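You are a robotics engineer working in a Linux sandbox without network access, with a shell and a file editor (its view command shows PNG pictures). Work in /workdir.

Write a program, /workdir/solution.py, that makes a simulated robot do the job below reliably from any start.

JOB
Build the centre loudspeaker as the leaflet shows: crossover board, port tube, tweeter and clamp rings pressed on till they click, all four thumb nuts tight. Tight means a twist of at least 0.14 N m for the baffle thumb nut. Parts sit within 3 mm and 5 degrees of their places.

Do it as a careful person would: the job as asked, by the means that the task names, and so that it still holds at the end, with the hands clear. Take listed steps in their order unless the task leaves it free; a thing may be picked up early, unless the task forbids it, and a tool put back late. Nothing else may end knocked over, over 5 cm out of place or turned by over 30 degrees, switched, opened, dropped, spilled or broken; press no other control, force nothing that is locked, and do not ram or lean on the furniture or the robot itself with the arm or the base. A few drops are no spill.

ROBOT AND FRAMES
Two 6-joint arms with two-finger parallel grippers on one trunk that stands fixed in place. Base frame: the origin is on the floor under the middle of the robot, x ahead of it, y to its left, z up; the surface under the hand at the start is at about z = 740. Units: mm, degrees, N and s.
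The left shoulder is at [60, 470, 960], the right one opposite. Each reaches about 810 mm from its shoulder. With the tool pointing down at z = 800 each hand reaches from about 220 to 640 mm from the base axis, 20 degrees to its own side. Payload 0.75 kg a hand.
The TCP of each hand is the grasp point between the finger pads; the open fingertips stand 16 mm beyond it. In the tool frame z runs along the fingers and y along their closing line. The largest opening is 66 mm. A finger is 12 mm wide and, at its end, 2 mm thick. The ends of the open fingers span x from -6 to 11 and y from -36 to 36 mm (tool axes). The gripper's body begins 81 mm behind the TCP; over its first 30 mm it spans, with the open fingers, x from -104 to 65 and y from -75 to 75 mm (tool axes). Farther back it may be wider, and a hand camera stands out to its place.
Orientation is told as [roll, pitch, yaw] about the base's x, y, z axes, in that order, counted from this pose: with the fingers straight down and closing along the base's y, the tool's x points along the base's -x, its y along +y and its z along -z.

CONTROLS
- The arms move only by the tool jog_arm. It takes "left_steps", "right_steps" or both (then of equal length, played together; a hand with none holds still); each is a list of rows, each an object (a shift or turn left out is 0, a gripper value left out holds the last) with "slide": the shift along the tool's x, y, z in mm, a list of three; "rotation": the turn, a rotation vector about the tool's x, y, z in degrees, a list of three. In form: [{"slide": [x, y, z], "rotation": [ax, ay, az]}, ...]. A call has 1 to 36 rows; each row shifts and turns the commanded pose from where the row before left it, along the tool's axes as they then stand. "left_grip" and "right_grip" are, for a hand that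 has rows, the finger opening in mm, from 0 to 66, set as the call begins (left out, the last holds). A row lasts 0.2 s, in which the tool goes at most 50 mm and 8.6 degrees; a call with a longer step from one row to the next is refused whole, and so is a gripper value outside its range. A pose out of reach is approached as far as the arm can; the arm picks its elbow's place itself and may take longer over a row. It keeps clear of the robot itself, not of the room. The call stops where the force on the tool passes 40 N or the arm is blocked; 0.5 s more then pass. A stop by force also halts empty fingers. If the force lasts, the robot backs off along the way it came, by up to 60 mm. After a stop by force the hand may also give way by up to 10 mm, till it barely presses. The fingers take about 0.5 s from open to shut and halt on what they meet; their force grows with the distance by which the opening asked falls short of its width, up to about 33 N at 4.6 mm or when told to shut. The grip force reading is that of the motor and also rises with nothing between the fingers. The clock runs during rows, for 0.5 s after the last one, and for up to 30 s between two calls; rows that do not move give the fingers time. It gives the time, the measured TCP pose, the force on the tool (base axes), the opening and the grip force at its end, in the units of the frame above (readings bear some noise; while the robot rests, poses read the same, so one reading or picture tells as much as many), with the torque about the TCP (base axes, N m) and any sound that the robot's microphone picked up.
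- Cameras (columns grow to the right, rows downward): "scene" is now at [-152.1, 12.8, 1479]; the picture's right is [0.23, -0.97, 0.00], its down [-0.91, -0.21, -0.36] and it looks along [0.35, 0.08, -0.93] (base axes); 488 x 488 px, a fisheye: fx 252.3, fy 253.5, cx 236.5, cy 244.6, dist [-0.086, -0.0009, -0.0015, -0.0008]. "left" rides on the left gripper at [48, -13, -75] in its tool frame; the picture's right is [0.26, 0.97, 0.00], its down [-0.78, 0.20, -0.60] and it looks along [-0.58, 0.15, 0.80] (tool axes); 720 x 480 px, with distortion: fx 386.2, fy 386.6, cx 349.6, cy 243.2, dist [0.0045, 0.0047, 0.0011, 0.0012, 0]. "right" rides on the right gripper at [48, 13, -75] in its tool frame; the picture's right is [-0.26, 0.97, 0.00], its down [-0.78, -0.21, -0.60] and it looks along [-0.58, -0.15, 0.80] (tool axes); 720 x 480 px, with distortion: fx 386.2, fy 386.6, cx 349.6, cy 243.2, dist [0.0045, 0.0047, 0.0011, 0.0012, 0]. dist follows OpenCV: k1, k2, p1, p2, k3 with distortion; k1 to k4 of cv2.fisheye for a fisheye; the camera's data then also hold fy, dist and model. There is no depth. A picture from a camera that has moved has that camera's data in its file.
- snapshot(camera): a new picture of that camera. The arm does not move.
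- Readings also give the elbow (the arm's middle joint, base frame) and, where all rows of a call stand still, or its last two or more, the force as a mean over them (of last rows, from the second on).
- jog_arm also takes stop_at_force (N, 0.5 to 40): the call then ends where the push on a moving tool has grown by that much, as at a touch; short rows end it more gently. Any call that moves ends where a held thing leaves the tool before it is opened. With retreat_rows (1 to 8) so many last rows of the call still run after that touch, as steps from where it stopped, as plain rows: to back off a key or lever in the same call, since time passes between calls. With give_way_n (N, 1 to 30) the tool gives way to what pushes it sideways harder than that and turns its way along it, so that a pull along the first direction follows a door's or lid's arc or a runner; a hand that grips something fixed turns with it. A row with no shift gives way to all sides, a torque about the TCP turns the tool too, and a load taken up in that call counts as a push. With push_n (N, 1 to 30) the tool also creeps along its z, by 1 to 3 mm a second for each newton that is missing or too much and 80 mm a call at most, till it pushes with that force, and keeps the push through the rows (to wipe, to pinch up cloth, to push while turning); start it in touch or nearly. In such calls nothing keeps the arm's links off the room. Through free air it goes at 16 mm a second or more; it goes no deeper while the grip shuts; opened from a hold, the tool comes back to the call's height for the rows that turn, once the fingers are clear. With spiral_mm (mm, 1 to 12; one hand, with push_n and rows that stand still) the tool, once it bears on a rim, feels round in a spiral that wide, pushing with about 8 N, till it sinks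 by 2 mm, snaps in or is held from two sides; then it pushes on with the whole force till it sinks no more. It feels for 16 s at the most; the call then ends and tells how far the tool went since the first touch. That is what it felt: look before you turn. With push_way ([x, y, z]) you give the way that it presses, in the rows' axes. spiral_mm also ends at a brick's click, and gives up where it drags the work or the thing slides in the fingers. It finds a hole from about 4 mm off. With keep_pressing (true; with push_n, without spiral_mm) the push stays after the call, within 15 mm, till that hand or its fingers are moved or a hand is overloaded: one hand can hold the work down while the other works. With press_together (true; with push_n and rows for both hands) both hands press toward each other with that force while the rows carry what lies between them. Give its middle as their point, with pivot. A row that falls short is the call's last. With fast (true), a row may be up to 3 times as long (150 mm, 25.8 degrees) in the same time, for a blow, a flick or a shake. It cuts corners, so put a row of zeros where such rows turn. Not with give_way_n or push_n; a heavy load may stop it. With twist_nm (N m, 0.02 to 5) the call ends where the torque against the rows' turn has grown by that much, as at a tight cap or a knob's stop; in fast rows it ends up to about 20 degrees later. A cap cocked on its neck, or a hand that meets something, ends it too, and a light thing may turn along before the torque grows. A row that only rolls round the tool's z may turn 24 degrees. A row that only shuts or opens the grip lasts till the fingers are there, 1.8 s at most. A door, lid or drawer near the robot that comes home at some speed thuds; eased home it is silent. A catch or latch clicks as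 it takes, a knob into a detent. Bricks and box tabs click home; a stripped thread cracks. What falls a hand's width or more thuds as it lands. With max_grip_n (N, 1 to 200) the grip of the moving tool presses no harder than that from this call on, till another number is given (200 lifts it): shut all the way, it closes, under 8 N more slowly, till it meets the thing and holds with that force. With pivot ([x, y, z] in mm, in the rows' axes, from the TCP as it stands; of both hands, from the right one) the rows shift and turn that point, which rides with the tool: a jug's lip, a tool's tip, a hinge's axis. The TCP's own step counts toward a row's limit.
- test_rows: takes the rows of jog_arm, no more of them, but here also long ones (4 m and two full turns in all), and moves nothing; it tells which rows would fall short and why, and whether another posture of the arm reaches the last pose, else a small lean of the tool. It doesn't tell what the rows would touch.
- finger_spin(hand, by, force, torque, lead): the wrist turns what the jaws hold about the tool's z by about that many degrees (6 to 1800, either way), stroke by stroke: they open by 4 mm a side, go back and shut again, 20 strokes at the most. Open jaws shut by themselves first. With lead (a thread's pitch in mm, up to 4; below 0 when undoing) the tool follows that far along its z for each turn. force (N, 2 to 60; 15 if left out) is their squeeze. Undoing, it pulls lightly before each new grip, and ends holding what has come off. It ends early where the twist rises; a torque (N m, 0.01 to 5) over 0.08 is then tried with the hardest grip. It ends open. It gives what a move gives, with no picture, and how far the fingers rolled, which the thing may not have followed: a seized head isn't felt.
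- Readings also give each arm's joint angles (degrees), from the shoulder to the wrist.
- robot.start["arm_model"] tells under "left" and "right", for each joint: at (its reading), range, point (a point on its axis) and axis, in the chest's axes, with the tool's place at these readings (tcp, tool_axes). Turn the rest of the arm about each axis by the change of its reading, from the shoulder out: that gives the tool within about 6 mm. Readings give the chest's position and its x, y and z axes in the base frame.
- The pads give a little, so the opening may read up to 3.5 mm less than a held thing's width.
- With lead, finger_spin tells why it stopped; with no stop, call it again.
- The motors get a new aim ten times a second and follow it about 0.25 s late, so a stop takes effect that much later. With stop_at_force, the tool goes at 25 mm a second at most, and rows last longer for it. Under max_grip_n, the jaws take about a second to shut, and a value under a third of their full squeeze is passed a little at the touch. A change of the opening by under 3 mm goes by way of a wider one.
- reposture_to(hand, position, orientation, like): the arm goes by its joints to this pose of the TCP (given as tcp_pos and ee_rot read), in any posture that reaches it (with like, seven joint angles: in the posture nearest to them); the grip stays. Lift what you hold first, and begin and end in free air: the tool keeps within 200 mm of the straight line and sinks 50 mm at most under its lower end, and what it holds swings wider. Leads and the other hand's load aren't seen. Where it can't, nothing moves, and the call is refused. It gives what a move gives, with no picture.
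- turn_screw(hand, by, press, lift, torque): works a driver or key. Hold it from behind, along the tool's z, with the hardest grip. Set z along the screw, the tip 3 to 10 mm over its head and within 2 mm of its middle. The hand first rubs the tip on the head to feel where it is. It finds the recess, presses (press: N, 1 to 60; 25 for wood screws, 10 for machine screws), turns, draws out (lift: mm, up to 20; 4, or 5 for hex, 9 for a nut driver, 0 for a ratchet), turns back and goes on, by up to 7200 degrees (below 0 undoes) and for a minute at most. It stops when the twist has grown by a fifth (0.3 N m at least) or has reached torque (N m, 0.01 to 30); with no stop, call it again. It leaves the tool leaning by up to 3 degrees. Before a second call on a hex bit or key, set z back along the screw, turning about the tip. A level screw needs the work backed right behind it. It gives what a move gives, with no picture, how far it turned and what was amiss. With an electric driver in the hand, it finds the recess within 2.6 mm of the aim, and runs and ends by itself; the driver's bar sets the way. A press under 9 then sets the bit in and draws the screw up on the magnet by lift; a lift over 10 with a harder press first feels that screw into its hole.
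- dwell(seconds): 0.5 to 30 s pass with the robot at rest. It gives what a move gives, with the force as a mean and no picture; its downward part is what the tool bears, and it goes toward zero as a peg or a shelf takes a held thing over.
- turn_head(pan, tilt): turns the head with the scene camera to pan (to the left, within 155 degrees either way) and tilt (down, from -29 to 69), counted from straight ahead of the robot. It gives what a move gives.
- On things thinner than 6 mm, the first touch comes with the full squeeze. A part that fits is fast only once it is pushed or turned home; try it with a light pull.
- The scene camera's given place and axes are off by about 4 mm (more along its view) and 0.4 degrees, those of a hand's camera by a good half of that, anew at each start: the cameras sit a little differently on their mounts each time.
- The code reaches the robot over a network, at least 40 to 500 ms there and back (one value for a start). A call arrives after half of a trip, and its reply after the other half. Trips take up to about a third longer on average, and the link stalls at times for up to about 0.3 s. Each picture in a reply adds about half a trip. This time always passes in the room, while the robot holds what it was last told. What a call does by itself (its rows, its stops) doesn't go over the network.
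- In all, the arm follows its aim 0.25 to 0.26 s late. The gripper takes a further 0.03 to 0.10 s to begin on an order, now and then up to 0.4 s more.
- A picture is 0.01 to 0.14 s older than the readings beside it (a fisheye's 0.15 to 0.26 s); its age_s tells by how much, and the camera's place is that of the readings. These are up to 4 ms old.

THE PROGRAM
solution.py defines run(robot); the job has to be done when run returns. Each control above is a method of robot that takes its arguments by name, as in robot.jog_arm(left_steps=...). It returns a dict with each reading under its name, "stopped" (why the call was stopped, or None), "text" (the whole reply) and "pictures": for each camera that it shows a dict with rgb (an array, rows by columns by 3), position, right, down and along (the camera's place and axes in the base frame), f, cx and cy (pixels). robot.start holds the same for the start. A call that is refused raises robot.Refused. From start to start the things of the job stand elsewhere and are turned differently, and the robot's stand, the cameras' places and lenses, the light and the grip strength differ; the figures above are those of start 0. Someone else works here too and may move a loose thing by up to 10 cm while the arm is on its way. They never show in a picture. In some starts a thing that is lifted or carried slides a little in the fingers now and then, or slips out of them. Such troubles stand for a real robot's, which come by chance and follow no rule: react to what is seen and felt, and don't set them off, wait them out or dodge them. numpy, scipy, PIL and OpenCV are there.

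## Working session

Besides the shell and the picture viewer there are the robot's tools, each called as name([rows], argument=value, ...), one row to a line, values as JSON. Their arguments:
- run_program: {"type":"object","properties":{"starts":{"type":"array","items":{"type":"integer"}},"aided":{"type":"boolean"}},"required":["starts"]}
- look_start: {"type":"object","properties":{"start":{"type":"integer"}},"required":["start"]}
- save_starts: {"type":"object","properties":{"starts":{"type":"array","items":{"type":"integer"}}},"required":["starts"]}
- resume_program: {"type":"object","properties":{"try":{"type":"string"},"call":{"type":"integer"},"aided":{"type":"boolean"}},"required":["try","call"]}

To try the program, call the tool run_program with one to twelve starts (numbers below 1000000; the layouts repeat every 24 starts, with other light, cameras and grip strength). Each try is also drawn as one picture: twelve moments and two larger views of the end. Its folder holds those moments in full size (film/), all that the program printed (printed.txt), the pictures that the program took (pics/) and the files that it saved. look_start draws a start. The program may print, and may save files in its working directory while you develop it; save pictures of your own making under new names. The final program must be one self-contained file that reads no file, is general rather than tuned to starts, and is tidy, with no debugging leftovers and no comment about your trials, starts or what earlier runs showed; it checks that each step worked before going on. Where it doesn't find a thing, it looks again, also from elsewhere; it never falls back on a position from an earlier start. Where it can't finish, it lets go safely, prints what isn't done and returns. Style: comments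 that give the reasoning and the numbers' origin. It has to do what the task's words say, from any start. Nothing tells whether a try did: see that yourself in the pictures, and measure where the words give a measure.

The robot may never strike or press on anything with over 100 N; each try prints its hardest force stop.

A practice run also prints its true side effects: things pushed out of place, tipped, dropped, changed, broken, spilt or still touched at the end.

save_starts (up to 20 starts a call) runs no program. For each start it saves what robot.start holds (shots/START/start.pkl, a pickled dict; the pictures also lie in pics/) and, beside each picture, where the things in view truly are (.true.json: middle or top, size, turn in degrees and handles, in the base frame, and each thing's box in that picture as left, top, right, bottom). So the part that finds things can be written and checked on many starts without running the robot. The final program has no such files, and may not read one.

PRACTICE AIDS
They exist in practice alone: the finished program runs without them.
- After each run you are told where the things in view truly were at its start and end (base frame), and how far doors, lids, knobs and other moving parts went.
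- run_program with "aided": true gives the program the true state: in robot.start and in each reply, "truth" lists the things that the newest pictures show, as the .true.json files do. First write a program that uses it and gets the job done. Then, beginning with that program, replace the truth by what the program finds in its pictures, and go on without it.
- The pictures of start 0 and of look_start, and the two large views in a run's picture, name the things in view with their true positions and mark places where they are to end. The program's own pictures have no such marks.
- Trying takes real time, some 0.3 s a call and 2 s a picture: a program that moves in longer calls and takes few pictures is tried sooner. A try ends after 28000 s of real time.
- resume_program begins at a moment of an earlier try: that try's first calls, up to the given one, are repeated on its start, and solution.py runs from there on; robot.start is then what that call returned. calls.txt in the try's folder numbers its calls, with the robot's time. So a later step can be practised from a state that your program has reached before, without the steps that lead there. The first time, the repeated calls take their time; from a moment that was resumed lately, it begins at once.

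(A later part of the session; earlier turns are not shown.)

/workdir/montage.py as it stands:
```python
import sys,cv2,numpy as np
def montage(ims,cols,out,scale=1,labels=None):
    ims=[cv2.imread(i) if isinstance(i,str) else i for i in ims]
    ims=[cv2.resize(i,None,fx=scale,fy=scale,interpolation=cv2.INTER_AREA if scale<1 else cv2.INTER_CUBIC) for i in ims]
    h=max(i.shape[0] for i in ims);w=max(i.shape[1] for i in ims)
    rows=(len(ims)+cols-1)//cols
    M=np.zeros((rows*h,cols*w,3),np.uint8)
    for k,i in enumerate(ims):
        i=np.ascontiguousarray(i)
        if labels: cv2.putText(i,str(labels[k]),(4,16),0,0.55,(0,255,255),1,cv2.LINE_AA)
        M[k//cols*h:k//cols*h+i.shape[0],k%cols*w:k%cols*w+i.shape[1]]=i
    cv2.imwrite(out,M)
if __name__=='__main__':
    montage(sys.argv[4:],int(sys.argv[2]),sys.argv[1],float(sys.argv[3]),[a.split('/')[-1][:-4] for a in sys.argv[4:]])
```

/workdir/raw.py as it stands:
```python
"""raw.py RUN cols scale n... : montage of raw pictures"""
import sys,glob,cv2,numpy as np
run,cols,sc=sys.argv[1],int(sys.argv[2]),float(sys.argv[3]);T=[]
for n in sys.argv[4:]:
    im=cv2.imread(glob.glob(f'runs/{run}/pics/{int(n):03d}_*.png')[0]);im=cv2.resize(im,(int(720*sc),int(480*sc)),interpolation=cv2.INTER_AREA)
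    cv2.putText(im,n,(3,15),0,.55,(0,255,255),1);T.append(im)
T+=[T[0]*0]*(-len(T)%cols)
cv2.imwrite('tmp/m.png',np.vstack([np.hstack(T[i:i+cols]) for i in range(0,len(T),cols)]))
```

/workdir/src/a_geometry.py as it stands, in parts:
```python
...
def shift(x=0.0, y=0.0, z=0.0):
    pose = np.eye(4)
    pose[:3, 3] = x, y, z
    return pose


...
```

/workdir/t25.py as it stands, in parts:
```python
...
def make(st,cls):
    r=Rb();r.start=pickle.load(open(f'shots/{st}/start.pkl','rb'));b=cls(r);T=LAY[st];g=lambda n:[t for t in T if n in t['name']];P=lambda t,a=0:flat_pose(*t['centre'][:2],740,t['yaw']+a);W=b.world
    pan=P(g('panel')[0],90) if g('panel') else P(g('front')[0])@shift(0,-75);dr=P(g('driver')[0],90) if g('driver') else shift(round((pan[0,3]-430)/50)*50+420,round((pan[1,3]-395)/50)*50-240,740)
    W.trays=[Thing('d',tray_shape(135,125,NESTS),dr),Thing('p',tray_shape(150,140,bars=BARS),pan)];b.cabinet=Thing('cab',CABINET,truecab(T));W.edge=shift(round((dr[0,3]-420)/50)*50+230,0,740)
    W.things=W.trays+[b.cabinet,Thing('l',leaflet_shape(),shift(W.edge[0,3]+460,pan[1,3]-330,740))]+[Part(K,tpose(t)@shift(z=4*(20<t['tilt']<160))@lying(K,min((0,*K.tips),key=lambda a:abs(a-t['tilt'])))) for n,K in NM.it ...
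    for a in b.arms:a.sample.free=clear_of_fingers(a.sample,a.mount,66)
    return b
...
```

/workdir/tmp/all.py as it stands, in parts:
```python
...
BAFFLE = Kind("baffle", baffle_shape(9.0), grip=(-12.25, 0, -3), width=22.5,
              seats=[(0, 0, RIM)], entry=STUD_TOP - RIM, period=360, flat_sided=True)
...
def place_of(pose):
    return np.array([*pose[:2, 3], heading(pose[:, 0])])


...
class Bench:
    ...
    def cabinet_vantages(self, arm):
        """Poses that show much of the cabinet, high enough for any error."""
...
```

```bash
cd /workdir && ls runs/035_start85/pics/*.png | sed 's/.*\///' | tr '\n' ' ' && grep -n "does not make out" -r src && cat src/k_bench.py
```

```text
000_left.png 000_right.png 000_scene.png 006_scene.png 009_left.png 012_left.png 015_left.png 017_left.png 020_left.png 022_left.png 025_left.png 027_left.png 032_right.png 035_right.png 038_right.png 042_left.png 045_left.png 047_left.png 049_left.png 052_left.png 055_left.png 057_left.png 059_left.png 064_right.png 067_right.png 070_right.png 074_left.png 076_left.png 078_left.png 080_left.png 083_left.png 085_left.png 088_left.png 090_left.png 094_right.png 096_right.png 099_right.png 102_left.png 105_left.png 107_left.png 109_left.png 111_left.png 113_left.png 116_left.png 118_left.png 122_right.png 124_right.png 126_right.png 130_left.png 132_left.png 135_left.png 137_left.png 139_left.png 141_left.png 143_left.png 146_left.png 149_right.png 152_right.png 154_right.png 158_left.png 160_left.png 162_left.png 164_left.png 166_left.png 169_left.png 171_left.png 173_left.png 177_right.png 179_right.png 181_right.png 185_left.png 187_left.png 189_left.png 191_left.png 193_left.png 195_left.png 198_left.png 200_left.png 203_right.png 205_right.png 208_right.png 211_left.png 213_left.png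 215_left.png 217_left.png 219_left.png 222_left.png 224_left.png 226_left.png 229_right.png 232_right.png 234_right.png 237_left.png 239_left.png 242_left.png 244_left.png 246_left.png 248_left.png 250_left.png 252_left.png 256_right.png 258_right.png 260_right.png src/k_bench.py:121:                raise Trouble(f"the {arm.side} hand does not make out the cabinet")
# ----------------------------------------------------------------------------
# Getting to know the bench: the large things, the arms' errors, the parts.
# ----------------------------------------------------------------------------


class Bench:
    def __init__(self, robot):
        self.robot = robot
        self.world = World()
        self.calibration = Calibration({
            side: inv(read_pose(side, robot.start))
            @ View(robot.start["pictures"][side]).given for side in SIDES})
        self.arms = [Arm(robot, side, self.calibration, self.world) for side in SIDES]
        self.cabinet = None
        self.station = None  # the place where the cabinet is worked on
        self.head_error = np.eye(4)  # takes what the head sees to where the hands see it
        self.views = []  # pictures that still show the loose parts as they lie
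        self.dice = np.random.default_rng(1)  # so that no two searches are alike
        self.busy = None  # the arm that is not parked

    def use(self, arm):
        """Make room for an arm."""
        if self.busy not in (None, arm):
            self.busy.park()
        self.busy = arm
        return arm

    def head_view(self, pan=0, tilt=48):
        self.use(None)
        self.robot.turn_head(pan=pan, tilt=tilt)
        self.robot.dwell(seconds=0.5)
        return View(self.robot.snapshot(camera="scene")["pictures"]["scene"])

    def find_large_things(self):
        for arm in self.arms:
            arm.find_fingers([View(self.robot.start["pictures"][arm.side])])
            arm.park()
        wanted = {
            "cabinet": (rim_shape(), (300, 700), (-300, 400), (-90, 85)),
            "driver tray": (tray_shape(135, 125, NESTS), (350, 650), (-550, 0),
                            (-25, 25)),
            "panel tray": (tray_shape(150, 140, bars=BARS), (350, 650), (150, 650), (-25, 25)),
            "leaflet": (leaflet_shape(), (550, 900), (-250, 400), (-25, 25)),
            "front edge": (edge_shape(), (170, 390), (0, 0), (-5, 5))}
        found = {}
        for pan, tilt in ((0, 48), (15, 40), (-15, 56)):
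            view = self.head_view(pan, tilt)
            for name in wanted.keys() - found.keys():
                shape, *region = wanted[name]
                fit = view.scan(shape, TABLE, *region)
                if fit.good(0.45):
                    found[name] = Thing(name, shape, fit.pose)
            if len(found) == len(wanted):
                break
        else:
            raise Trouble(f"not to be seen: {', '.join(wanted.keys() - found.keys())}")
        self.world.edge = found.pop("front edge").pose
        self.world.things = [found[name] for name in wanted if name in found]
        self.world.trays = [found["driver tray"], found["panel tray"]]
        x, y = found["panel tray"].pose[:2, 3]
        self.world.things.append(Part(BAFFLE, view.scan(
            BAFFLE.shape, TABLE + BAR_TOP, (x - 60, x + 60), (y - 120, y + 120),
            (-25, 25)).pose))
        self.cabinet = self.world.cabinet = found["cabinet"]
        self.cabinet.shape = CABINET

    def cabinet_vantages(self, arm):
        """Poses that show much of the cabinet, high enough for any error."""
        poses = []
        for x, yaw, tilt, distance in grid((-70, 0, 70), span(-140, 140, 35),
                                           (-10, 15, 40), (230, 300)):
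            pose = arm.facing(apply(self.cabinet.pose, (x, 0, 40)), yaw, tilt,
                              distance, (350, 180))
            eye = apply(inv(self.cabinet.pose) @ pose, arm.mount[:3, 3])
            if (arm.reaches(pose, -15) and abs(eye[1]) < 0.6 * eye[2]
                    and arm.points(pose)[:, 2].min() > CRUISE
                    and self.world.clearance(arm.points(pose), within=50) >= 50):
                poses.append(pose)
        return poses

    def calibrate(self):
        """Look at the cabinet from the poses that tell most about each arm."""
        seen_by_head = self.cabinet.pose
        landmark = None
        for arm in self.arms:
            self.use(arm)
            poses, views = self.cabinet_vantages(arm), []

            def news(pose):
                """What a picture from a pose would tell, less the way there."""
                joints = inverse(arm.side, pose)
                doubt = self.calibration.spread(arm.side, joints,
                                                self.cabinet.pose[:3, 3])
                return (np.linalg.slogdet(doubt + covariance(3 * SIGHTING_SPREAD))[1]
                        * bool(views) - np.abs(joints - arm.joints).max() / 300)

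            for _ in range(min(14, len(poses))):
                arm.travel(poses.pop(int(np.argmax([news(pose) for pose in poses]))))
                view = arm.look()
                doubt = self.calibration.spread(arm.side, arm.joints,
                                                self.cabinet.pose[:3, 3])
                # The head cannot tell the cabinet's two ends apart.
                turns, own = ((0, 180), 8) if landmark is None else ((0,), 2)
                doubt += covariance((own, own, 2, 0.5, 0.5, 1))
                fits = sorted((view.locate(CABINET, self.cabinet.pose @ rz(turn),
                                           doubt, tries=6) for turn in turns),
                              key=lambda fit: -fit.share)
                if not fits[0].good(0.62, 120) or any(
                        fit.share > fits[0].share - 0.08 for fit in fits[1:]):
                    continue
                if landmark is None:
                    if fits[0].pose[:3, 0] @ seen_by_head[:3, 0] < 0:
                        seen_by_head = seen_by_head @ rz(180)
                    landmark = self.calibration.new_landmark(seen_by_head)
                self.calibration.add(landmark, view, fits[0])
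                self.cabinet.pose = self.calibration.landmarks[landmark]
                views.append(view)
                if len(views) == 8:
                    break
            if len(views) < 4:
                raise Trouble(f"the {arm.side} hand does not make out the cabinet")
            arm.find_fingers(views)
            arm.sample.wood = wood_in(views)
            for view in views:
                view.wood = arm.sample.wood
            self.views += views
        for view in self.views:
            view.camera = self.calibration.camera(view.side, view.joints)
        # What the head saw is off by as much as it was for the cabinet.
        self.head_error = shift(*(self.cabinet.pose - seen_by_head)[:3, 3])
        self.world.edge = self.head_error @ self.world.edge
        for thing in self.world.things:
            if thing is not self.cabinet:
                thing.pose = self.head_error @ thing.pose

    def survey(self, points, targets, ranges, need, most):
        """Pictures that together show points in as much detail as is needed.

        The hands face some of the targets from one of the ranges, no lower
        than clears all that may stand on the bench, and take most pictures at
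        the most. Straight from above, heights do not show and brass glares.
        """
        options = []
        for arm, target, distance, yaw, tilt in itertools.product(
                self.arms, targets, ranges, span(-150, 150, 50), (-20, 0, 20, 42)):
            pose = arm.facing(target, yaw + self.dice.uniform(-20, 20),
                              tilt + self.dice.uniform(-8, 8), distance)
            height = (pose @ arm.mount)[2, 3] - target[2]
            if height < 0.95 * distance and arm.reaches(pose, -10):
                hand = arm.points(pose)
                if (hand[:, 2].min() > TABLE + min(distance / 3, 120)
                        and self.world.clearance(hand) > 25):
                    options.append((arm, pose, arm.preview(pose).detail(
                        points, self.world.cover())))
        lack, chosen = np.full(len(points), need), []
        while options and len(chosen) < most:
            # No one picture counts for more than half of what a point needs.
            gains = [np.minimum(np.minimum(detail, need / 2), lack) for *_, detail in options]
            best = np.argmax([gain.sum() * (1.3 if option[0] is self.busy else 1)
                              for gain, option in zip(gains, options)])
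            if gains[best].mean() < 0.008 * need:
                break
            lack -= gains[best]
            chosen.append(options.pop(best)[:2])
        views = []
        while chosen:
            arm, pose = chosen.pop(int(np.argmin([
                np.abs(inverse(arm.side, pose) - arm.joints).max() + 999 * (arm is not self.busy)
                for arm, pose in chosen])))
            self.use(arm).travel(pose, grip=OPEN)
            views.append(arm.look())
        return views

    def look_closely(self, point, size, most=2):
        """Some pictures from near by of a thing of that size."""
        points = point + grid(*[(-size / 2, 0, size / 2)] * 2, [0])
        return self.survey(points, [point], np.add((150, 185, 230), size / 2), 3.0 * most, most)

    def sight(self, kind, cells, tips=(0,), by_colour=True):
        """Add the missing parts of a kind that are seen in some cells."""
        checked = []
        for fit in self.world.sightings(kind, self.views, cells, tips, by_colour):
            if len(self.world.parts(kind)) == len(kind.seats) or not fit.good(0.4):
                break
            middle = Part(kind, fit.pose).middle
            if (any(norm(middle - other) < 20 for other in checked)
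                    or any(part.distance(middle[None]) < 2 for part in self.world.parts())):
                continue
            checked.append(middle)
            # Other things reach shares of about 0.65 from afar.
            if fit.share < 0.78 or any(tips):
                self.views += self.look_closely(middle, kind.size)
                close = self.world.sightings(kind, self.views, self.world.ground([middle]),
                                             {0, *tips}, by_colour)
                print('  close', kind.name, middle.round(), '%.2f' % fit.share, [(round(c.share, 2), round(tilt_of(c.pose))) for c in close[:3]], N())  #DBG
                if not close or not close[0].good(0.62):
                    continue
                fit = close[0]
            self.world.things.append(Part(kind, fit.pose))

    def sight_nuts(self, cells):
        """Add the missing nuts that are seen in some cells."""
        def likeness(found):
            overlap, pose = found
            return overlap + 0.5 * fit_in_all(self.views, NUT.shape, pose, leeway(NUT, pose, 1),
                                              self.world.cover(), 2).share

        spots = [(max(overlap for overlap, _ in self.world.nuts_at(self.views, spot)), spot)
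                 for spot in self.world.brass_spots(self.views, cells)]
        for overlap, spot in sorted(spots, key=lambda found: -found[0]):
            if NUT not in self.missing() or overlap < 0.62:
                break
            if all(part.distance(spot[None]) > 3 for part in self.world.parts()):
                self.views += self.look_closely(spot, NUT.size)
                print('  close nut', spot.round(), '%.2f' % overlap, ['%.2f+%.2f' % (f[0], 2 * (likeness(f) - f[0])) for f in self.world.nuts_at(self.views, spot)], N())  #DBG
                best = max(self.world.nuts_at(self.views, spot), key=likeness)
                # From near by, a nut's likeness is over 1.2 and a brass plug's 1.05.
                if likeness(best) > 1.12:
                    self.world.things.append(Part(NUT, best[1]))

    def find_parts(self):
        """Look all over the bench until every loose part is found."""
        cells = self.world.cells()
        # Without their colour, the bays inside the cabinet would pass for pads.
        outside = cells[self.cabinet.outside(cells) > 0]
        baffle, = self.world.parts(BAFFLE)
        for attempt in range(4):
            if attempt % 2:  # the older pictures would outvote a part moved meanwhile
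                self.views = []
            self.views += self.survey(cells + 10 * EZ, cells[attempt::5], [330], 1.7, 14)
            for tray in self.world.trays:
                fit = fit_in_all(self.views, tray.shape, tray.pose,
                                 (5, 5, 0.1, 0.01, 0.01, 1), self.world.cover())
                tray.pose = fit.pose if fit.good(0.4) else tray.pose
            baffle.pose = max((fit_in_all(self.views, baffle.shape, baffle.pose @ rz(turn),
                                          (10, 8, 0.5, 0.1, 0.1, 2)) for turn in (0, 180)),
                              key=lambda fit: fit.share).pose
            self.sight_missing(cells if attempt < 2 else outside, by_colour=attempt < 2)
            if not self.missing():
                return

    def sight_missing(self, cells, by_colour=True):
        for tipped in (False, True):
            # The grey pads stand out least, so all that could pass for one comes first.
            for kind in sorted(self.missing(), key=lambda kind: kind is PAD):
                if kind is not NUT and (kind.tips or not tipped):
                    self.sight(kind, cells, kind.tips if tipped else (0,), by_colour)
        if NUT in self.missing():
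            self.sight_nuts(cells)

    def find_again(self, part):
        """Forget where a part was, and look for it ever farther round there."""
        self.world.things.remove(part)
        count = len(self.world.parts(part.kind))
        self.views = []
        for radius in (130, 260):
            cells = self.world.cells(part.middle, radius)
            self.views += self.survey(cells + 10 * EZ, cells[::len(cells) // 15 + 1],
                                      [280], 2.0, 7)
            self.sight_missing(cells)
            if len(self.world.parts(part.kind)) > count:
                return
        self.find_parts()

    def recheck(self, parts):
        """See that some loose parts still lie where they were last seen."""
        middles = np.array([part.middle for part in parts])
        tops = np.array([part.middle + EZ * (part.kind.top / 2 + 6) for part in parts])
        views = self.survey(tops, middles, [290], 2.0, 5) if parts else []
        for part in parts:
            cover = self.world.cover(part)
            if any(view.detail(part.middle[None], cover)[0] > 0.7 for view in views):
                fit = fit_in_all(views, part.kind.shape, part.pose,
                                 leeway(part.kind, part.pose, 2), cover)
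                print('  recheck', part.name, '%.2f' % fit.share, fit.count)  #DBG
                if not fit.good(0.45, 10):
                    raise Lost(part, "has been moved")

    def missing(self):
        return [kind for kind in KINDS if len(self.world.parts(kind)) < len(kind.seats)]
```

```bash
cd /workdir && cat src/g_calibration.py
```

```text
# ----------------------------------------------------------------------------
# Calibration: where the hands truly are, learnt from pictures of the cabinet.
# ----------------------------------------------------------------------------

# How far each joint, and last the camera, may sit from where it is said to:
# standard deviations of a shift and a turn. The joints' zeros account for the
# 2 to 6 degrees that the task names, the rest for its "some millimetres".
LINK_SPREAD = np.array([[3.5, 3.5, 1.0, 0.25, 0.30, 0.90],
                        [0.3, 0.4, 0.3, 0.06, 0.25, 0.05],
                        [0.4, 0.4, 0.7, 0.05, 0.30, 0.05],
                        [0.4, 0.4, 0.5, 0.05, 0.05, 2.70],
                        [0.3, 0.3, 0.5, 0.05, 1.30, 0.05],
                        [0.4, 0.3, 0.5, 0.08, 0.05, 1.90],
                        [1.7, 1.7, 1.7, 0.17, 0.17, 0.17]])
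# What this model leaves unexplained in any one picture: flex, and readings.
SIGHTING_SPREAD = np.array([0.15, 0.15, 0.15, 0.05, 0.05, 0.05])


class Calibration:
    """Least-squares estimate of both arms' errors and of landmarks' places.

    A landmark is a thing that lies level and still at a known height.
    """

    def __init__(self, mounts):
        self.mounts = mounts
        self.errors = {side: np.zeros_like(LINK_SPREAD) for side in SIDES}
        self.landmarks = []
        self.sightings = []
        self.doubt = np.diag(np.tile(LINK_SPREAD.ravel(), 2) ** 2)

    def frames(self, side, joints):
        *frames, tool = links(side, joints, self.errors[side])
        return frames + [tool @ self.mounts[side] @ motion(self.errors[side][6])]

    def camera(self, side, joints):
        return self.frames(side, joints)[-1]

    def slopes(self, side, joints, point):
        """How the errors move something at a point that rides on the camera."""
        own = np.hstack([lever(point - frame[:3, 3]) @ both_axes(frame)
                         for frame in self.frames(side, joints)])
        return np.hstack([own * (other == side) for other in SIDES])

    def spread(self, side, joints, point):
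        """Covariance of where a thing at a point will seem to be."""
        slopes = self.slopes(side, joints, point)
        return slopes @ self.doubt[:slopes.shape[1], :slopes.shape[1]] @ slopes.T

    def new_landmark(self, pose):
        self.landmarks.append(pose)
        return len(self.landmarks) - 1

    def add(self, landmark, view, fit):
        doubt = np.linalg.inv(fit.sureness + 1e-4 * np.eye(6))
        sureness = np.linalg.inv(doubt + np.diag(SIGHTING_SPREAD ** 2))
        self.sightings.append((landmark, view.side, view.joints,
                               inv(view.camera) @ fit.pose, sureness))
        for leeway in (1e6, 1e6, 400.0, 100.0, 100.0):
            self.improve(leeway)

    def improve(self, leeway):
        """One Gauss-Newton step; sightings that miss by more count for less."""
        size = 2 * LINK_SPREAD.size
        errors = np.r_[np.ravel(list(self.errors.values())),
                       np.zeros(3 * len(self.landmarks))]
        matrix = np.diag(np.r_[np.tile(LINK_SPREAD.ravel(), 2),
                               np.full(len(errors) - size, 30.0)] ** -2)
        pull = -matrix @ errors
        for landmark, side, joints, seen, sureness in self.sightings:
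            pose = self.camera(side, joints) @ seen
            miss = difference(self.landmarks[landmark], pose)
            slopes = np.zeros((6, len(errors)))
            slopes[:, :size] = self.slopes(side, joints, pose[:3, 3])
            slopes[[0, 1, 5], size + 3 * landmark + np.arange(3)] = -1
            weight = sureness / (1 + miss @ sureness @ miss / leeway)
            matrix += slopes.T @ weight @ slopes
            pull += slopes.T @ weight @ miss
        self.doubt = np.linalg.inv(matrix)
        step = self.doubt @ pull
        for side, change in zip(SIDES, step[:size].reshape(2, -1, 6)):
            self.errors[side] += change
        self.landmarks = [moved(pose, (x, y, 0, 0, 0, yaw)) for pose, (x, y, yaw)
                          in zip(self.landmarks, step[size:].reshape(-1, 3))]
```

```bash
cd /workdir && python3 raw.py 035_start85 3 0.65 32 35 38 64 67 70 && cat src/i_arm.py | sed -n 1,140p
```

```text
# ----------------------------------------------------------------------------
# One arm. Poses here are the true ones of the fingers, not the readings.
# ----------------------------------------------------------------------------

# The joints' ranges, less a margin. The elbow and the wrist stay bent: near a
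# straight one, friction alone reads as a force that stops the arm.
JOINT_RANGE = np.array([(-120, 120), (-60, 69.5), (34, 158), (-120, 120),
                        (14, 123), (-172, 172)]).T
REACH = 580.0  # of the wrist from the shoulder; the elbow is then at 45 degrees
TRUNK = 195.0, 845.0  # x and z of the corner of the robot's body, plus 30 mm
CRUISE = TABLE + STUD_TOP + 40  # the height at which all on the bench is cleared
ROW = np.array([45.0, 8.0])  # a row's shift and turn, just inside the limits
STIFFNESS = np.array([1.9, 3.6, 6.5, 1.0, 3.5, 0.2])  # of the joints, in N m a degree


def dead_band(joints):
    """How far the command runs ahead of each joint, turning down and up.

    The figures come from stepping each joint to and fro. The shoulder's
    friction and sag grow with the moment of the arm's weight.
    """
    out = norm(links("left", joints)[4][:2, 3] - shoulder("left")[:2]) / REACH
    return (np.array([-0.19, -1.7 - 1.35 * out ** 2, -0.68, -0.15, -0.05, -0.14]),
            np.array([0.19, 0.15 - 0.3 * out ** 2, -0.2, 0.15, 0.12, 0.14]))


class Arm:
    def __init__(self, robot, side, calibration, world):
        self.robot = robot
        self.side = side
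        self.calibration = calibration
        self.world = world
        self.mount = calibration.mounts[side]  # the camera, seen from the fingers
        self.load = None  # the thing in the fingers
        self.hold = None  # and its pose in the tool's frame
        self.sample = View(robot.start["pictures"][side])  # its lens and its tints
        self.clicked = False  # whether the last sound of a catch was it taking
        self.take(robot.start)
        self.relax()

    # -- Readings --

    def take(self, reply):
        self.joints = inverse(self.side, read_pose(self.side, reply))
        self.gap = reply[self.side + "_finger_gap"]
        self.force = np.array(reply[self.side + "_force"])
        if reply.get("stopped"):
            self.relax()
        self.twist = -read_pose(self.side, reply)[:3, 2] @ reply[self.side + "_moment"]
        for sound in re.findall("click|snap|pop", str(reply.get("heard"))):
            self.clicked = sound != "pop"
        if self.load:
            self.load.pose = self.pose() @ self.hold
            if self.gap < EMPTY:
                part, self.load = self.load, None
                raise Lost(part, "slipped out of the fingers")
        return reply

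    def relax(self):
        """Tell where the command is after a stop, from the joints' torques."""
        torques = -np.degrees(jacobian(self.side, self.joints)[:3].T @ self.force) / 1000
        down, up = dead_band(self.joints)
        lead = (down + up) / 2
        for n in (1, 2):
            # Friction bears up to 2 N m; within it, play makes a joint softer.
            excess = torques[n] - 2.0
            lead[n] = up[n] + excess / STIFFNESS[n] / (1 if excess > 0 else 0.7)
        self.aim = self.joints + lead

    def pose(self, joints=None):
        joints = self.joints if joints is None else joints
        return self.calibration.camera(self.side, joints) @ inv(self.mount)

    def look(self):
        """A picture from the hand camera, with its calibrated pose."""
        view = View(self.robot.snapshot(camera=self.side)["pictures"][self.side])
        self.joints = inverse(self.side,
                              view.given @ inv(self.calibration.mounts[self.side]))
        view.side, view.joints, view.wood = self.side, self.joints, self.sample.wood
        view.camera = self.calibration.camera(self.side, self.joints)
        view.free = clear_of_fingers(view, self.mount, self.gap)
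        return view

    def find_fingers(self, views):
        """Learn where the camera sits from the open fingers in its pictures."""
        mount = self.calibration.mounts[self.side] @ motion(
            self.calibration.errors[self.side][6])
        shifts = []
        for view in views:
            view = copy.copy(view)
            view.camera, view.free = mount, np.ones_like(view.free)
            fit = view.locate(finger_shape(self.gap), np.eye(4),
                              (1.5, 1.5, 1.5, 0.01, 0.01, 0.01))
            if fit.good(0.7):
                shifts.append(fit.pose[:3, 3])
        if shifts:
            self.mount = shift(*-np.median(shifts, axis=0)) @ mount
        self.sample.free = clear_of_fingers(self.sample, self.mount, OPEN)

    def preview(self, pose):
        """A view that tells what the open hand would have in sight from a pose."""
        self.sample.camera = pose @ self.mount
        return self.sample

    # -- Planning --

    def solve(self, pose):
        """The joint readings at which the fingers truly have a pose."""
        asked = pose
        for _ in range(5):
            joints = inverse(self.side, asked, JOINT_RANGE[0, 2] + 2)
            asked = pose @ inv(self.pose(joints)) @ forward(self.side, joints)
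        return joints

    def stretch(self, pose):
        return norm(pose[:3, 3] - HAND * pose[:3, 2] - shoulder(self.side))

    def reaches(self, pose, extra=0.0):
        """Whether a pose is in reach, with some room for corrections."""
        if self.stretch(pose) > REACH + extra or (pose[0, 3] < TRUNK[0] + 135 and (
                self.points(pose, 40)[:, ::2] < TRUNK).all(1).any()):
            return False

        def spare(joints):
            return np.minimum(joints - JOINT_RANGE[0], JOINT_RANGE[1] - joints)

        # Only near a limit is it worth reckoning with this arm's own errors.
        rough = (spare(inverse(self.side, pose)) / (3, 3, 3, 12, 8, 12)).min()
        return rough > 1 or rough > -0.5 and bool(
            (spare(self.solve(pose)) > (1, 1, 1, 5, 2, 5)).all())

    def effort(self, pose):
        """A cost that grows as the arm stretches and the wrist twists."""
        joints = inverse(self.side, pose)
        return (max(self.stretch(pose) - 500, 0) / 40) ** 2 + abs(joints[3]) / 40 \
            + (joints[5] / 130) ** 2

    def points(self, pose, gap=None, margin=0.0):
        """Points on the gripper at a pose, and on what it holds."""
        points = gripper_points(self.side, round(self.gap if gap is None else gap), margin)
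```

View /workdir/tmp/m.png

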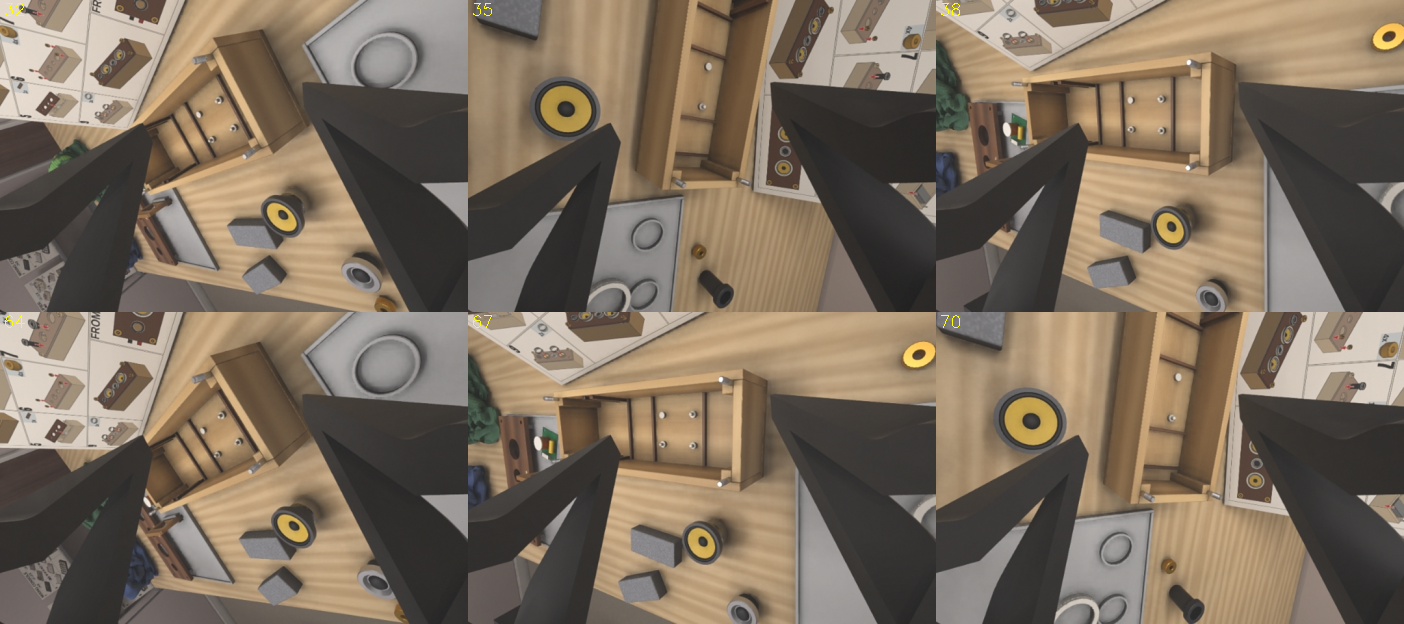

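```bash
cd /workdir && sed -n 1,60p t38.py && sed -n 140,175p src/i_arm.py && grep -n "find_large_things\|calibrate\|cabinet_vantages\|head_error" -r src harness.py expF.py && cat expF.py && ls shots | tr '\n' ' '
```

```text
"""dry planning on all layouts"""
import sys,dev,builtins,time
from dev import *
from t25 import make
G=Job.__init__.__globals__;G['N']=lambda:0
class Dry(Job):
    def pick(s,part,g): s.ev.append('%s%d'%(g.arm.side[0],round(180-tilt_of(g.tool))))
    def carry(s,part,ways):
        for take,pose,gap in ways:
            s.ev.append('[%s %s%d%s]'%(part.name.split()[-1],take.arm.side[0],round(180-tilt_of(take.tool)),'' if part.upright else ' %d>%d'%(tilt_of(part.pose),round(tilt_of(pose)))));part.pose=pose;return True
        return False
    def slide(s,path): a,t,n=s.wall_grasp(path);s.cabinet.pose=pose_of(path[n-1]);s.ev.append('slide')
    def measure_cabinet(s): pass
    def recheck(s,p): pass
    def watch(s,*a): pass
    def find_again(s,p): s.ev.append('RAKE')
    def use(s,a): return a
def go(st):
    b=make(st,Dry);b.ev=[];b.world.cabinet=b.cabinet;t0=time.time()
    for a in b.arms: a.travel=a.glide=a.creep=lambda *x,**k:None
    try: b.draw_near()
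    except Trouble as e: b.ev.append('!!'+str(e))
    b.ev.append('s%.0f'%b.strain(place_of(b.cabinet.pose)[None])[0])
    for K in KINDS:
        for seat in K.seats[:len(b.world.parts(K))]:
            try: part,take,leave=b.choose(K,seat)
            except Stuck as e: b.ev.append('!!!%s %s'%(e,[p.middle.round()[:2].tolist() for p in b.world.loose(K)]));continue
            aim=inv(b.cabinet.pose)@leave.tool@inv(take.tool)@part.pose
            b.ev.append(K.name.split()[-1][:3]+('/%d'%round(tilt_of(aim)) if K is PAD else '')+':%s%d'%(take.arm.side[0],round(180-tilt_of(take.tool))));part.seat=seat;part.pose=b.cabinet.pose@seat
    return '%d %s %.0fs'%(st,' '.join(e for e in b.ev[b.ev.index('slide')+1 if 'slide' in b.ev else 0:] if ':' not in e),time.time()-t0)
if __name__=='__main__':
    G['print']=lambda *a,**k:None
    from multiprocessing import Pool
    for l in Pool(2).imap(go,[int(a) for a in sys.argv[1:]] or range(24)): builtins.print(l,flush=True)
        points = gripper_points(self.side, round(self.gap if gap is None else gap), margin)
        if self.load and gap is None:
            points = np.vstack([points,
                                apply(self.hold, self.load.shape.samples[:, :3])])
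        return apply(pose, points)

    def raised(self, pose, by):
        """The pose higher up, and drawn in as far as the reach demands."""
        pose = shift(z=by) @ pose
        wrist = pose[:3, 3] - HAND * pose[:3, 2] - shoulder(self.side)
        excess = norm(wrist[:2]) - np.sqrt((REACH + 6) ** 2 - wrist[2] ** 2)
        return shift(*-unit(wrist[:2]) * max(excess, 0)) @ pose

    def backed(self, pose, by):
        """The pose drawn back along the fingers."""
        return self.raised(pose @ shift(z=-by), 0)

    def line(self, start, goal, step=15.0):
        """Joints along a straight line between two poses."""
        change = difference(goal, start)
        count = int(max(norm(change[:3]), 3 * norm(change[3:])) / step) + 1
        return [self.solve(moved(start, change * (n + 1) / count))
                for n in range(count)]

    def sweep(self, start, goal):
        """Joints that turn evenly from start to goal, a row apart."""
        count = int(np.abs(goal - start).max() / ROW[1]) + 1
        while True:
            path = np.linspace(start, goal, count + 1)
            poses = [forward(self.side, joints) for joints in path]
            most = max((norm(difference(*pair).reshape(2, 3)) / ROW).max()
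                       for pair in zip(poses, poses[1:]))
            if most < 0.95:
                return list(path[1:])
            count = int(count * most / 0.95) + 1

src/i_arm.py:75:        """A picture from the hand camera, with its calibrated pose."""
src/o_steps.py:24:    for step in (job.find_large_things, job.calibrate, job.find_parts, job.draw_near):
src/m_cabinet.py:57:            return self.head_error @ fit.pose if fit.good(0.4) else thing.pose
src/m_cabinet.py:183:            poses = self.cabinet_vantages(arm)
src/f_parts.py:3:# The sizes are measured from calibrated hand-camera pictures of the parts.
src/k_bench.py:16:        self.head_error = np.eye(4)  # takes what the head sees to where the hands see it
src/k_bench.py:34:    def find_large_things(self):
src/k_bench.py:67:    def cabinet_vantages(self, arm):
src/k_bench.py:81:    def calibrate(self):
src/k_bench.py:87:            poses, views = self.cabinet_vantages(arm), []
src/k_bench.py:130:        self.head_error = shift(*(self.cabinet.pose - seen_by_head)[:3, 3])
src/k_bench.py:131:        self.world.edge = self.head_error @ self.world.edge
src/k_bench.py:134:                thing.pose = self.head_error @ thing.pose
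def body(robot):
    job=restore()
    if not job: job=Job(robot);prepare(job)
    elif not job.world.fitted() and job.strain(place_of(job.cabinet.pose)[None])[0]>20: persist(job,job.draw_near)
    build(job,[(k,s) for k in KINDS for s in k.seats][len(job.world.fitted()):]);print('DONE');job.use(None)
0 1 10 11 12 13 14 15 16 17 18 19 2 20 21 22 23 3 4 5 6 7 8 9 
```

```bash
cd /workdir && cat src/m_cabinet.py
```

```text
# ----------------------------------------------------------------------------
# Drawing the cabinet near. The nuts can only be spun with the hand upright,
# and the cabinet often stands too far back for that.
# ----------------------------------------------------------------------------

UPRIGHT_REACH = 560.0  # from the shoulder, seen from above, at the studs' height
FOOTPRINT = np.array([(x, y, 0) for x in span(-145, 145, 37) for y in (-55, 55)]
                     + [(x, y, 0) for x in (-145, 145) for y in (-27, 0, 27)], float)


def outline_shape(margin, height):
    """A box over the cabinet's outline, with a margin all round."""
    shape = Shape()
    shape.box((-157 - margin, 145 + margin), (-55 - margin, 55 + margin), (0, height))
    return shape


def slide_length(change):
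    """How far the cabinet's ends go in a change of its place."""
    return norm(change[..., :2]) + 145 * np.abs(np.radians(wrap(change[..., 2])))


class Workplace(Handling):
    def move_cabinet(self, pose):
        """Note a new pose of the cabinet, and so of all that is fitted to it."""
        self.cabinet.pose = pose
        for part in self.world.fitted():
            part.pose = pose @ part.seat

    def find_cabinet(self, view, aside=1.5):
        """Bring the cabinet's pose up to date; None if too little of it shows."""
        shape, members, fits = Shape(2.0), self.world.fitted(BAFFLE), []
        shape.add(CLOSED_CABINET if members else CABINET)
        # From near by, the parts in the baffle are most of what shows.
        for part in self.world.fitted():
            if part.kind in (TWEETER, TUBE, WOOFER, RING):
                shape.add(part.kind.shape, part.seat[:3, 3])
                members.append(part)
        for spread, few in ((aside, 35), (4 * aside, 60)):
            fit = view.locate(shape, levelled(self.cabinet.pose, TABLE),
                              (spread, spread, 0.4, 0.1, 0.1, spread / 3),
                              self.world.cover(self.cabinet, *members))
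            print('  cab %.2f' % fit.share, fit.count, difference(fit.pose, self.cabinet.pose)[[0, 1, 2, 5]].round(1))  #DBG
            if fit.good(max(0.95 - fit.count / 150, 0.5), few):  # few edges must match better
                self.move_cabinet(fit.pose)
                return fit
            fits.append(fit)
        if fits[0].tried > 60 and fits[0].share < 0.3:
            raise Lost(self.cabinet, "is no longer where it stood")
        return None

    def find_again(self, thing):
        """As for small parts, but the cabinet and the baffle are sought from the head."""
        def from_head(shape, z):
            region = place_of(thing.pose)[:, None] + np.outer((120, 120, 40), (-1, 1))
            fit = self.head_view().scan(shape, z, *region)
            return self.head_error @ fit.pose if fit.good(0.4) else thing.pose

        if thing is self.cabinet:
            self.move_cabinet(from_head(
                CLOSED_CABINET if self.world.fitted(BAFFLE) else rim_shape(), TABLE))
            self.free_hands()
            self.measure_cabinet(1)
        elif thing.kind is BAFFLE:
            for pose in (from_head(thing.shape, TABLE + BAR_TOP), thing.origin, thing.pose):
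                thing.pose = pose
                fit = fit_in_all(self.look_closely(thing.middle, 200, 3), thing.shape, pose,
                                 (6, 6, 4, 2, 2, 3))
                print('  baffle %.2f' % fit.share, fit.count, difference(fit.pose, thing.origin).round(1))  #DBG
                if fit.good(0.66):
                    thing.pose = fit.pose
                    return
            raise Lost(thing, "is not to be seen")
        else:
            super().find_again(thing)

    def strain(self, places):
        """A cost of how hard the job is to reach with the cabinet at places."""
        def cost(distance, limit):
            return ((np.maximum(distance - limit + 45, 0) / 30) ** 2
                    + np.maximum(distance - limit, 0)).sum(-1)

        # The hand may lean a little for all but the nuts. The baffle and the
        # brace have to go in by the hand that takes them from their tray.
        own = distances(self.world.parts(BAFFLE)[0].middle).argmin()
        return (cost(distances(placed(places, STUDS)).min(0), UPRIGHT_REACH)
                + cost(distances(placed(places, [(-75, 0), (-6, 0)]))[own],
                       UPRIGHT_REACH + 25)
                + cost(distances(placed(places, [(-35, 0), (26, 0), (95, 0)])).min(0),
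                       UPRIGHT_REACH + 20))

    def room_round(self, places, fixed):
        """How far the cabinet would be from some things and the bench's edge."""
        points = placed(places, FOOTPRINT)
        return np.min([thing.outside(points) for thing in fixed]
                      + [self.world.inboard(points) + 8], axis=(0, 2))

    def in_the_way(self, places, parts):
        """For each place, which of some parts the cabinet would come too near."""
        places = np.vstack([place_of(self.cabinet.pose), places])
        points = placed(places, grid(span(-152, 140, 25), span(-50, 50, 25)))
        room = np.array([norm((points - part.middle)[..., :2]).min(1)
                         - norm(part.shape.samples[:, :2]).max()
                         for part in parts]).reshape(-1, len(places)).T
        return room[1:] < np.minimum(room[0] - 2, 20)

    def plan_slide(self, movable):
        """The places through which to slide the cabinet to the best one."""
        fixed = [thing for thing in self.world.things if thing is not self.cabinet
                 and thing not in movable and thing.seat is None]
        start = place_of(self.cabinet.pose)
        places = start + grid(np.arange(-300, 31, 6), np.arange(-200, 201, 8),
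                              np.arange(-120, 121, 6))
        least = min(12.0, self.room_round(start[None], fixed)[0] - 1)
        room = batched(lambda some: self.room_round(some, fixed), places)
        places, room = places[room >= least], room[room >= least]
        costs = (batched(self.strain, places) + np.abs(places - start)[:, 2] / 20
                 + np.minimum(slide_length(places - start) / 20, 2)
                 + np.maximum(12 - room, 0) / 4)
        order = np.argsort(costs)[:600]
        places, costs = places[order], costs[order]
        costs += 0.7 * np.any([self.in_the_way(start + share * (places - start), movable)
                               for share in (0.33, 0.67, 1)], axis=0).sum(1)
        for goal in places[np.argsort(costs)]:
            count = int(slide_length(goal - start) // 10) + 1
            shares = np.linspace(0, 1, count + 1)[:, None]
            for bulge in sorted(grid((0, 25, 50), span(-60, 60, 15), [0]), key=norm):
                path = start + shares * (goal - start) + np.sin(np.pi * shares) * bulge
                if self.room_round(path, fixed).min() >= least - 3:
                    return path
        return start[None]

    def wall_grasp(self, path):
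        """A grasp on a wall, and through how many of the places it can go."""
        way = apply(inv(pose_of(path[0])), pose_of(path[min(8, len(path) - 1)])[:3, 3])
        walls = [(x, y, 0) for x in (-108, -45, -20, 0, 25, 50, 75, 100) for y in (-50.6, 50.6)]
        walls += [(x, 0, 90) for x in (-140.7, 140.7)]
        closed, height = self.world.fitted(BAFFLE), RIM - 16
        if closed:
            walls, height = [(*BAFFLE.grip[:2], 90)], RIM + BAFFLE.grip[2]
        options = []
        for arm, (x, y, yaw), turn, lean in itertools.product(
                self.arms, walls, (0, 180), (0, 12, -12, 24, -24, 34)):
            grasp = shift(x, y, height) @ rz(yaw + turn) @ ry(lean) @ DOWN @ shift(*-TIP)
            tools = list(itertools.takewhile(
                lambda tool: arm.reaches(tool, -8),
                (pose_of(place) @ grasp for place in path)))
            if len(tools) > 1:
                # The fingers bear least twist on the line of the pull.
                twist = abs(np.cross((x, y, 0), unit(way))[2]) + 0.3 * np.hypot(x, y)
                options.append((twist / 25 + abs(lean) / 15 + 8 * (1 - len(tools) / len(path))
                                + max(map(arm.effort, tools)) / 2, arm, tools))
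        for _, arm, tools in sorted(options, key=lambda option: option[0]):
            if min(self.world.clearance(arm.points(tool, 36, 8.0), (self.cabinet, *closed))
                   for tool in tools) > 0:
                return arm, tools[0], len(tools)
        raise Trouble("no hand gets hold of the cabinet")

    def slide(self, path):
        """Grip a wall and slide the cabinet along as much of a path as can be."""
        arm, tool, count = self.wall_grasp(path)
        hold = inv(tool) @ pose_of(path[0])
        self.use(arm).travel(arm.backed(tool, 45), grip=36)
        self.find_cabinet(arm.look())
        arm.creep(self.cabinet.pose @ inv(hold), (20, 5, 0), -tool[:3, 2])
        arm.grip(0)
        self.views = []
        try:
            for places in np.array_split(path[1:count], count // 5 + 1):
                hold = inv(arm.pose()) @ self.cabinet.pose
                reply = arm.glide(pose_of(places[-1]) @ inv(hold), 5, touching=True, rest=1)
                self.cabinet.pose = levelled(arm.pose() @ hold, TABLE)
                if not self.find_cabinet(arm.look(), 4) or reply["stopped"]:
                    break
        finally:
            arm.ease()
            self.let_go(arm, 36, 45)

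    def measure_cabinet(self, views=2):
        """Find the cabinet afresh with both hands, which refines their calibration."""
        landmark = None
        for arm in sorted(self.arms, key=lambda arm: arm is not self.busy):
            poses = self.cabinet_vantages(arm)
            for n in self.dice.permutation(len(poses))[:views]:
                self.use(arm).travel(poses[n], grip=OPEN)
                view = arm.look()
                fit = self.find_cabinet(view, 3)
                if fit:
                    if landmark is None:
                        landmark = self.calibration.new_landmark(levelled(fit.pose, TABLE))
                    self.calibration.add(landmark, view, fit)
        if landmark is None:
            raise Trouble("the cabinet is not where it should be")

    def clear_way(self, path, parts):
        """Carry parts out of the cabinet's way; returns those that stay in it."""
        arrived = Thing("cabinet", outline_shape(12, STUD_TOP), pose_of(path[-1]))
        way = [Thing("way", outline_shape(0, 1), pose_of(place)) for place in path[::-3]]

        def still_free(part, pose):
            """Whether a hand could take a part at a pose with the cabinet beside it."""
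            if arrived.outside(pose[:3, 3]) > 70:
                return True
            with self.world.supposing([arrived], [self.cabinet]):
                return bool(grasps(self.arms, part, pose, ROOM_TO_TAKE))

        waiting = [part for part, hit in zip(parts, self.in_the_way(path[1:], parts).any(0))
                   if hit or not still_free(part, part.pose)]
        with self.world.supposing(way):
            for _ in range(2):
                for part in sorted(waiting, key=lambda part: -part.kind.size):
                    seats = placed(path[-1:], [seat[:2, 3] for seat in part.kind.seats])[0]
                    seat = seats[norm(seats - part.middle).argmin()]
                    if self.move_aside(part, near(list(SIDES)[distances(seat).argmin()]),
                                       functools.partial(still_free, part)):
                        waiting.remove(part)
        return waiting

    def draw_near(self):
        """Clear the way and slide the cabinet to where all of it is in reach."""
        movable = [part for part in self.world.loose() if part.kind not in (BAFFLE, BRACE)]
        while True:
            path = self.plan_slide(movable)
            self.station = path[-1]
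            if slide_length(path[-1] - path[0]) < 1:
                return
            stuck = self.clear_way(path, movable)
            if not stuck:
                break
            movable = [part for part in movable if part not in stuck]
        # Someone may have put a part up to 100 mm nearer to the way meanwhile.
        way = placed(path, FOOTPRINT)
        self.recheck([part for part in movable
                      if norm((way - part.middle)[..., :2]).min() < 100 + part.kind.size / 2])
        for _ in range(5):
            path = path[slide_length(path - place_of(self.cabinet.pose)).argmin():]
            if len(path) < 2:
                break
            path[0] = place_of(self.cabinet.pose)
            self.slide(path)
        self.measure_cabinet()

    def keep_station(self):
        """Slide the cabinet back if the work on the nuts has pushed it off its place."""
        if (self.world.fitted(BAFFLE) and not self.world.fitted(TWEETER)
                and slide_length(place_of(self.cabinet.pose) - self.station) > 25):
            self.draw_near()
```

```bash
cd /workdir && cat dev.py | head -30; sed -n 1,45p t25.py; cat > t60.py <<'E'
import sys,dev,builtins,time
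from dev import *
from t25 import make
def go(st):
    b=make(st,Job);b.world.cabinet=b.cabinet
    b.world.things=[t for t in b.world.things if not isinstance(t,Part) or t.kind is BAFFLE]
    p0=b.cabinet.pose;rng=np.random.default_rng(st);out=[];t0=time.time()
    for k in range(3):
        b.cabinet.pose=shift(*rng.normal(0,4,2))@p0
        out.append([len(b.cabinet_vantages(a)) for a in b.arms])
    return '%d %s %s %.1fs'%(st,place_of(p0).round(),out,(time.time()-t0)/6)
if __name__=='__main__':
    from multiprocessing import Pool
    for l in Pool(2).imap(go,range(24)): builtins.print(l,flush=True)
E
OMP_NUM_THREADS=1 python3 t60.py
```

```text
import glob,pickle,sys,time,json
_src=''.join(open(f).read() for f in sorted(glob.glob('/workdir/src/[a-y]_*.py')))
N=lambda:0
open('/workdir/tmp/all.py','w').write(_src)
exec(compile(_src,'/workdir/tmp/all.py','exec'))
np.set_printoptions(suppress=True,linewidth=200,precision=2)
from montage import montage
def loadlog(run,tag=None):
    L=pickle.load(open(f'/workdir/runs/{run}/log.pkl','rb'))
    return [(i,r) for i,r in enumerate(L) if 'tag' in r and (tag is None or r['tag'] in tag.split(','))]
def darkmask(v):
    d=(v.smooth.max(2)<75).astype(np.uint8)
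    d=cv2.morphologyEx(d,cv2.MORPH_OPEN,np.ones((7,7)))
    n,lab,st,_=cv2.connectedComponentsWithStats(d)
    m=np.isin(lab,[i for i in range(1,n) if st[i,4]>15000])
    v.free=cv2.dilate(m.astype(np.uint8),np.ones((11,11)))==0
def draw(v,items,img=None,k=1):
    img=cv2.resize(v.rgb[:,:,::-1],None,fx=k,fy=k,interpolation=cv2.INTER_CUBIC) if img is None else img
    for n,(shape,pose) in enumerate(items):
        rows=v.visible(shape,pose)
        px=v.project(apply(pose,rows[:,:3]))
        for p in px[v.sees(px)]: cv2.circle(img,tuple((((p+.5)*k-.5)*16).astype(int).tolist()),14,[(255,255,0),(255,0,255),(0,255,0),(0,0,255)][n%4],-1,cv2.LINE_AA,4)
    return img
def truecab(T):
    t=[t for t in T if 'cabinet' in t['name']][0]
    return flat_pose(*t['centre'][:2],740,t['yaw'])@shift(6,0,0)
def bundle(make,dims,views,poses,free=None,rounds=(4,3,2,2),spread=(20,20,20,10,10,10),each=None):
    """fit the dims of a shape and its pose in each view"""
    free=free or list(dims); dims=dict(dims); poses=list(poses); pri=list(poses)
    for reach in rounds:
from dev import *
LAY=pickle.load(open('tmp/layouts.pkl','rb'));NM={'board':BOARD,'brace':BRACE,'pad':PAD,'nut':NUT,'tweeter':TWEETER,'tube':TUBE,'woofer':WOOFER,'ring':RING,'front':BAFFLE}
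class Rb: pass
def make(st,cls):
    r=Rb();r.start=pickle.load(open(f'shots/{st}/start.pkl','rb'));b=cls(r);T=LAY[st];g=lambda n:[t for t in T if n in t['name']];P=lambda t,a=0:flat_pose(*t['centre'][:2],740,t['yaw']+a);W=b.world
    pan=P(g('panel')[0],90) if g('panel') else P(g('front')[0])@shift(0,-75);dr=P(g('driver')[0],90) if g('driver') else shift(round((pan[0,3]-430)/50)*50+420,round((pan[1,3]-395)/50)*50-240,740)
    W.trays=[Thing('d',tray_shape(135,125,NESTS),dr),Thing('p',tray_shape(150,140,bars=BARS),pan)];b.cabinet=Thing('cab',CABINET,truecab(T));W.edge=shift(round((dr[0,3]-420)/50)*50+230,0,740)
    W.things=W.trays+[b.cabinet,Thing('l',leaflet_shape(),shift(W.edge[0,3]+460,pan[1,3]-330,740))]+[Part(K,tpose(t)@shift(z=4*(20<t['tilt']<160))@lying(K,min((0,*K.tips),key=lambda a:abs(a-t['tilt'])))) for n,K in NM.items() for t in g(n) if 'foot_top_z' in t];b.world.edge
    for a in b.arms:a.sample.free=clear_of_fingers(a.sample,a.mount,66)
    return b
if __name__=='__main__':
  for st in range(24):
    b=make(st,Workplace);t0=time.time();p=b.plan_slide();t1=time.time()
    try: arm,tool,n=b.wall_grasp(p);w=(arm.side,n,len(p),apply(inv(b.cabinet.pose)@tool,TIP)[:2].round(),round(180-tilt_of(tool)))
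    except Trouble: w=None
    print(st,'e%d'%b.world.edge[0,3],p[0].round(),p[-1].round(),'strain %.1f'%b.strain(p[-1:])[0],distances(placed(p[-1:],STUDS)).min(0).max().round(),'way',b.in_the_way(p).any(0).sum(),*w or '-','%.1f'%(t1-t0),end=' ')
    b.cabinet.pose=pose_of(p[-1]);b.world.things=[t for t in b.world.things if not isinstance(t,Part) or t.kind in(BAFFLE,BRACE)]
    for K in (BOARD,BRACE,BAFFLE):
        part=(b.world.parts(K) or [Part(K,shift(0,0,0))])[0];L=grasps(b.arms,part,b.cabinet.pose@K.seats[0],ROOM_TO_LEAVE);pr=best_pair(grasps(b.arms,part,part.pose,ROOM_TO_TAKE) if K is not BOARD else L,L)
        print(pr and '%s%d/%.0f'%(pr[1].arm.side[0],round(180-tilt_of(pr[1].tool)),pr[1].cost),end=' ')
    print()
0 [542. 108. -90.] [[34, 8], [34, 8], [35, 8]] 0.0s
1 [495.  60. -90.] [[34, 17], [34, 19], [34, 17]] 0.0s
2 [ 487.  -57. -167.] [[18, 41], [18, 42], [18, 36]] 0.1s
3 [ 556.   14. -111.] [[17, 20], [18, 21], [18, 21]] 0.0s
4 [508. 140. -88.] [[49, 8], [47, 7], [47, 9]] 0.0s
5 [533.  90.  88.] [[34, 12], [34, 10], [34, 10]] 0.0s
6 [504.  91.  91.] [[38, 13], [44, 15], [36, 13]] 0.0s
7 [505. 156. -89.] [[49, 8], [48, 8], [48, 8]] 0.0s
8 [450.  64. -90.] [[49, 29], [49, 28], [49, 28]] 0.1s
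9 [544.  22. -61.] [[28, 16], [29, 16], [25, 16]] 0.0s
10 [484.  62. -94.] [[34, 23], [35, 21], [34, 21]] 0.1s
11 [419. 127. -31.] [[74, 12], [73, 12], [74, 12]] 0.1s
12 [450.  14. -90.] [[36, 33], [35, 33], [36, 36]] 0.1s
13 [598. 113. -93.] [[23, 4], [24, 4], [24, 3]] 0.0s
14 [450. -36. -90.] [[29, 40], [29, 47], [30, 40]] 0.1s
15 [450.  64. -90.] [[49, 28], [48, 27], [49, 25]] 0.1s
16 [528.  55. -86.] [[33, 15], [32, 14], [29, 14]] 0.0s
17 [391. 138.  50.] [[72, 19], [72, 22], [72, 20]] 0.1s
18 [552. -37.  -9.] [[15, 23], [15, 23], [15, 23]] 0.0s
19 [500. 164. -90.] [[56, 7], [50, 8], [50, 8]] 0.0s
20 [450.  14. -90.] [[36, 34], [34, 33], [34, 36]] 0.1s
21 [549. 148. -93.] [[37, 4], [40, 4], [38, 4]] 0.0s
22 [487.   6. -88.] [[31, 28], [32, 28], [28, 27]] 0.1s
23 [498.  34.   8.] [[31, 23], [29, 25], [29, 24]] 0.1s
```

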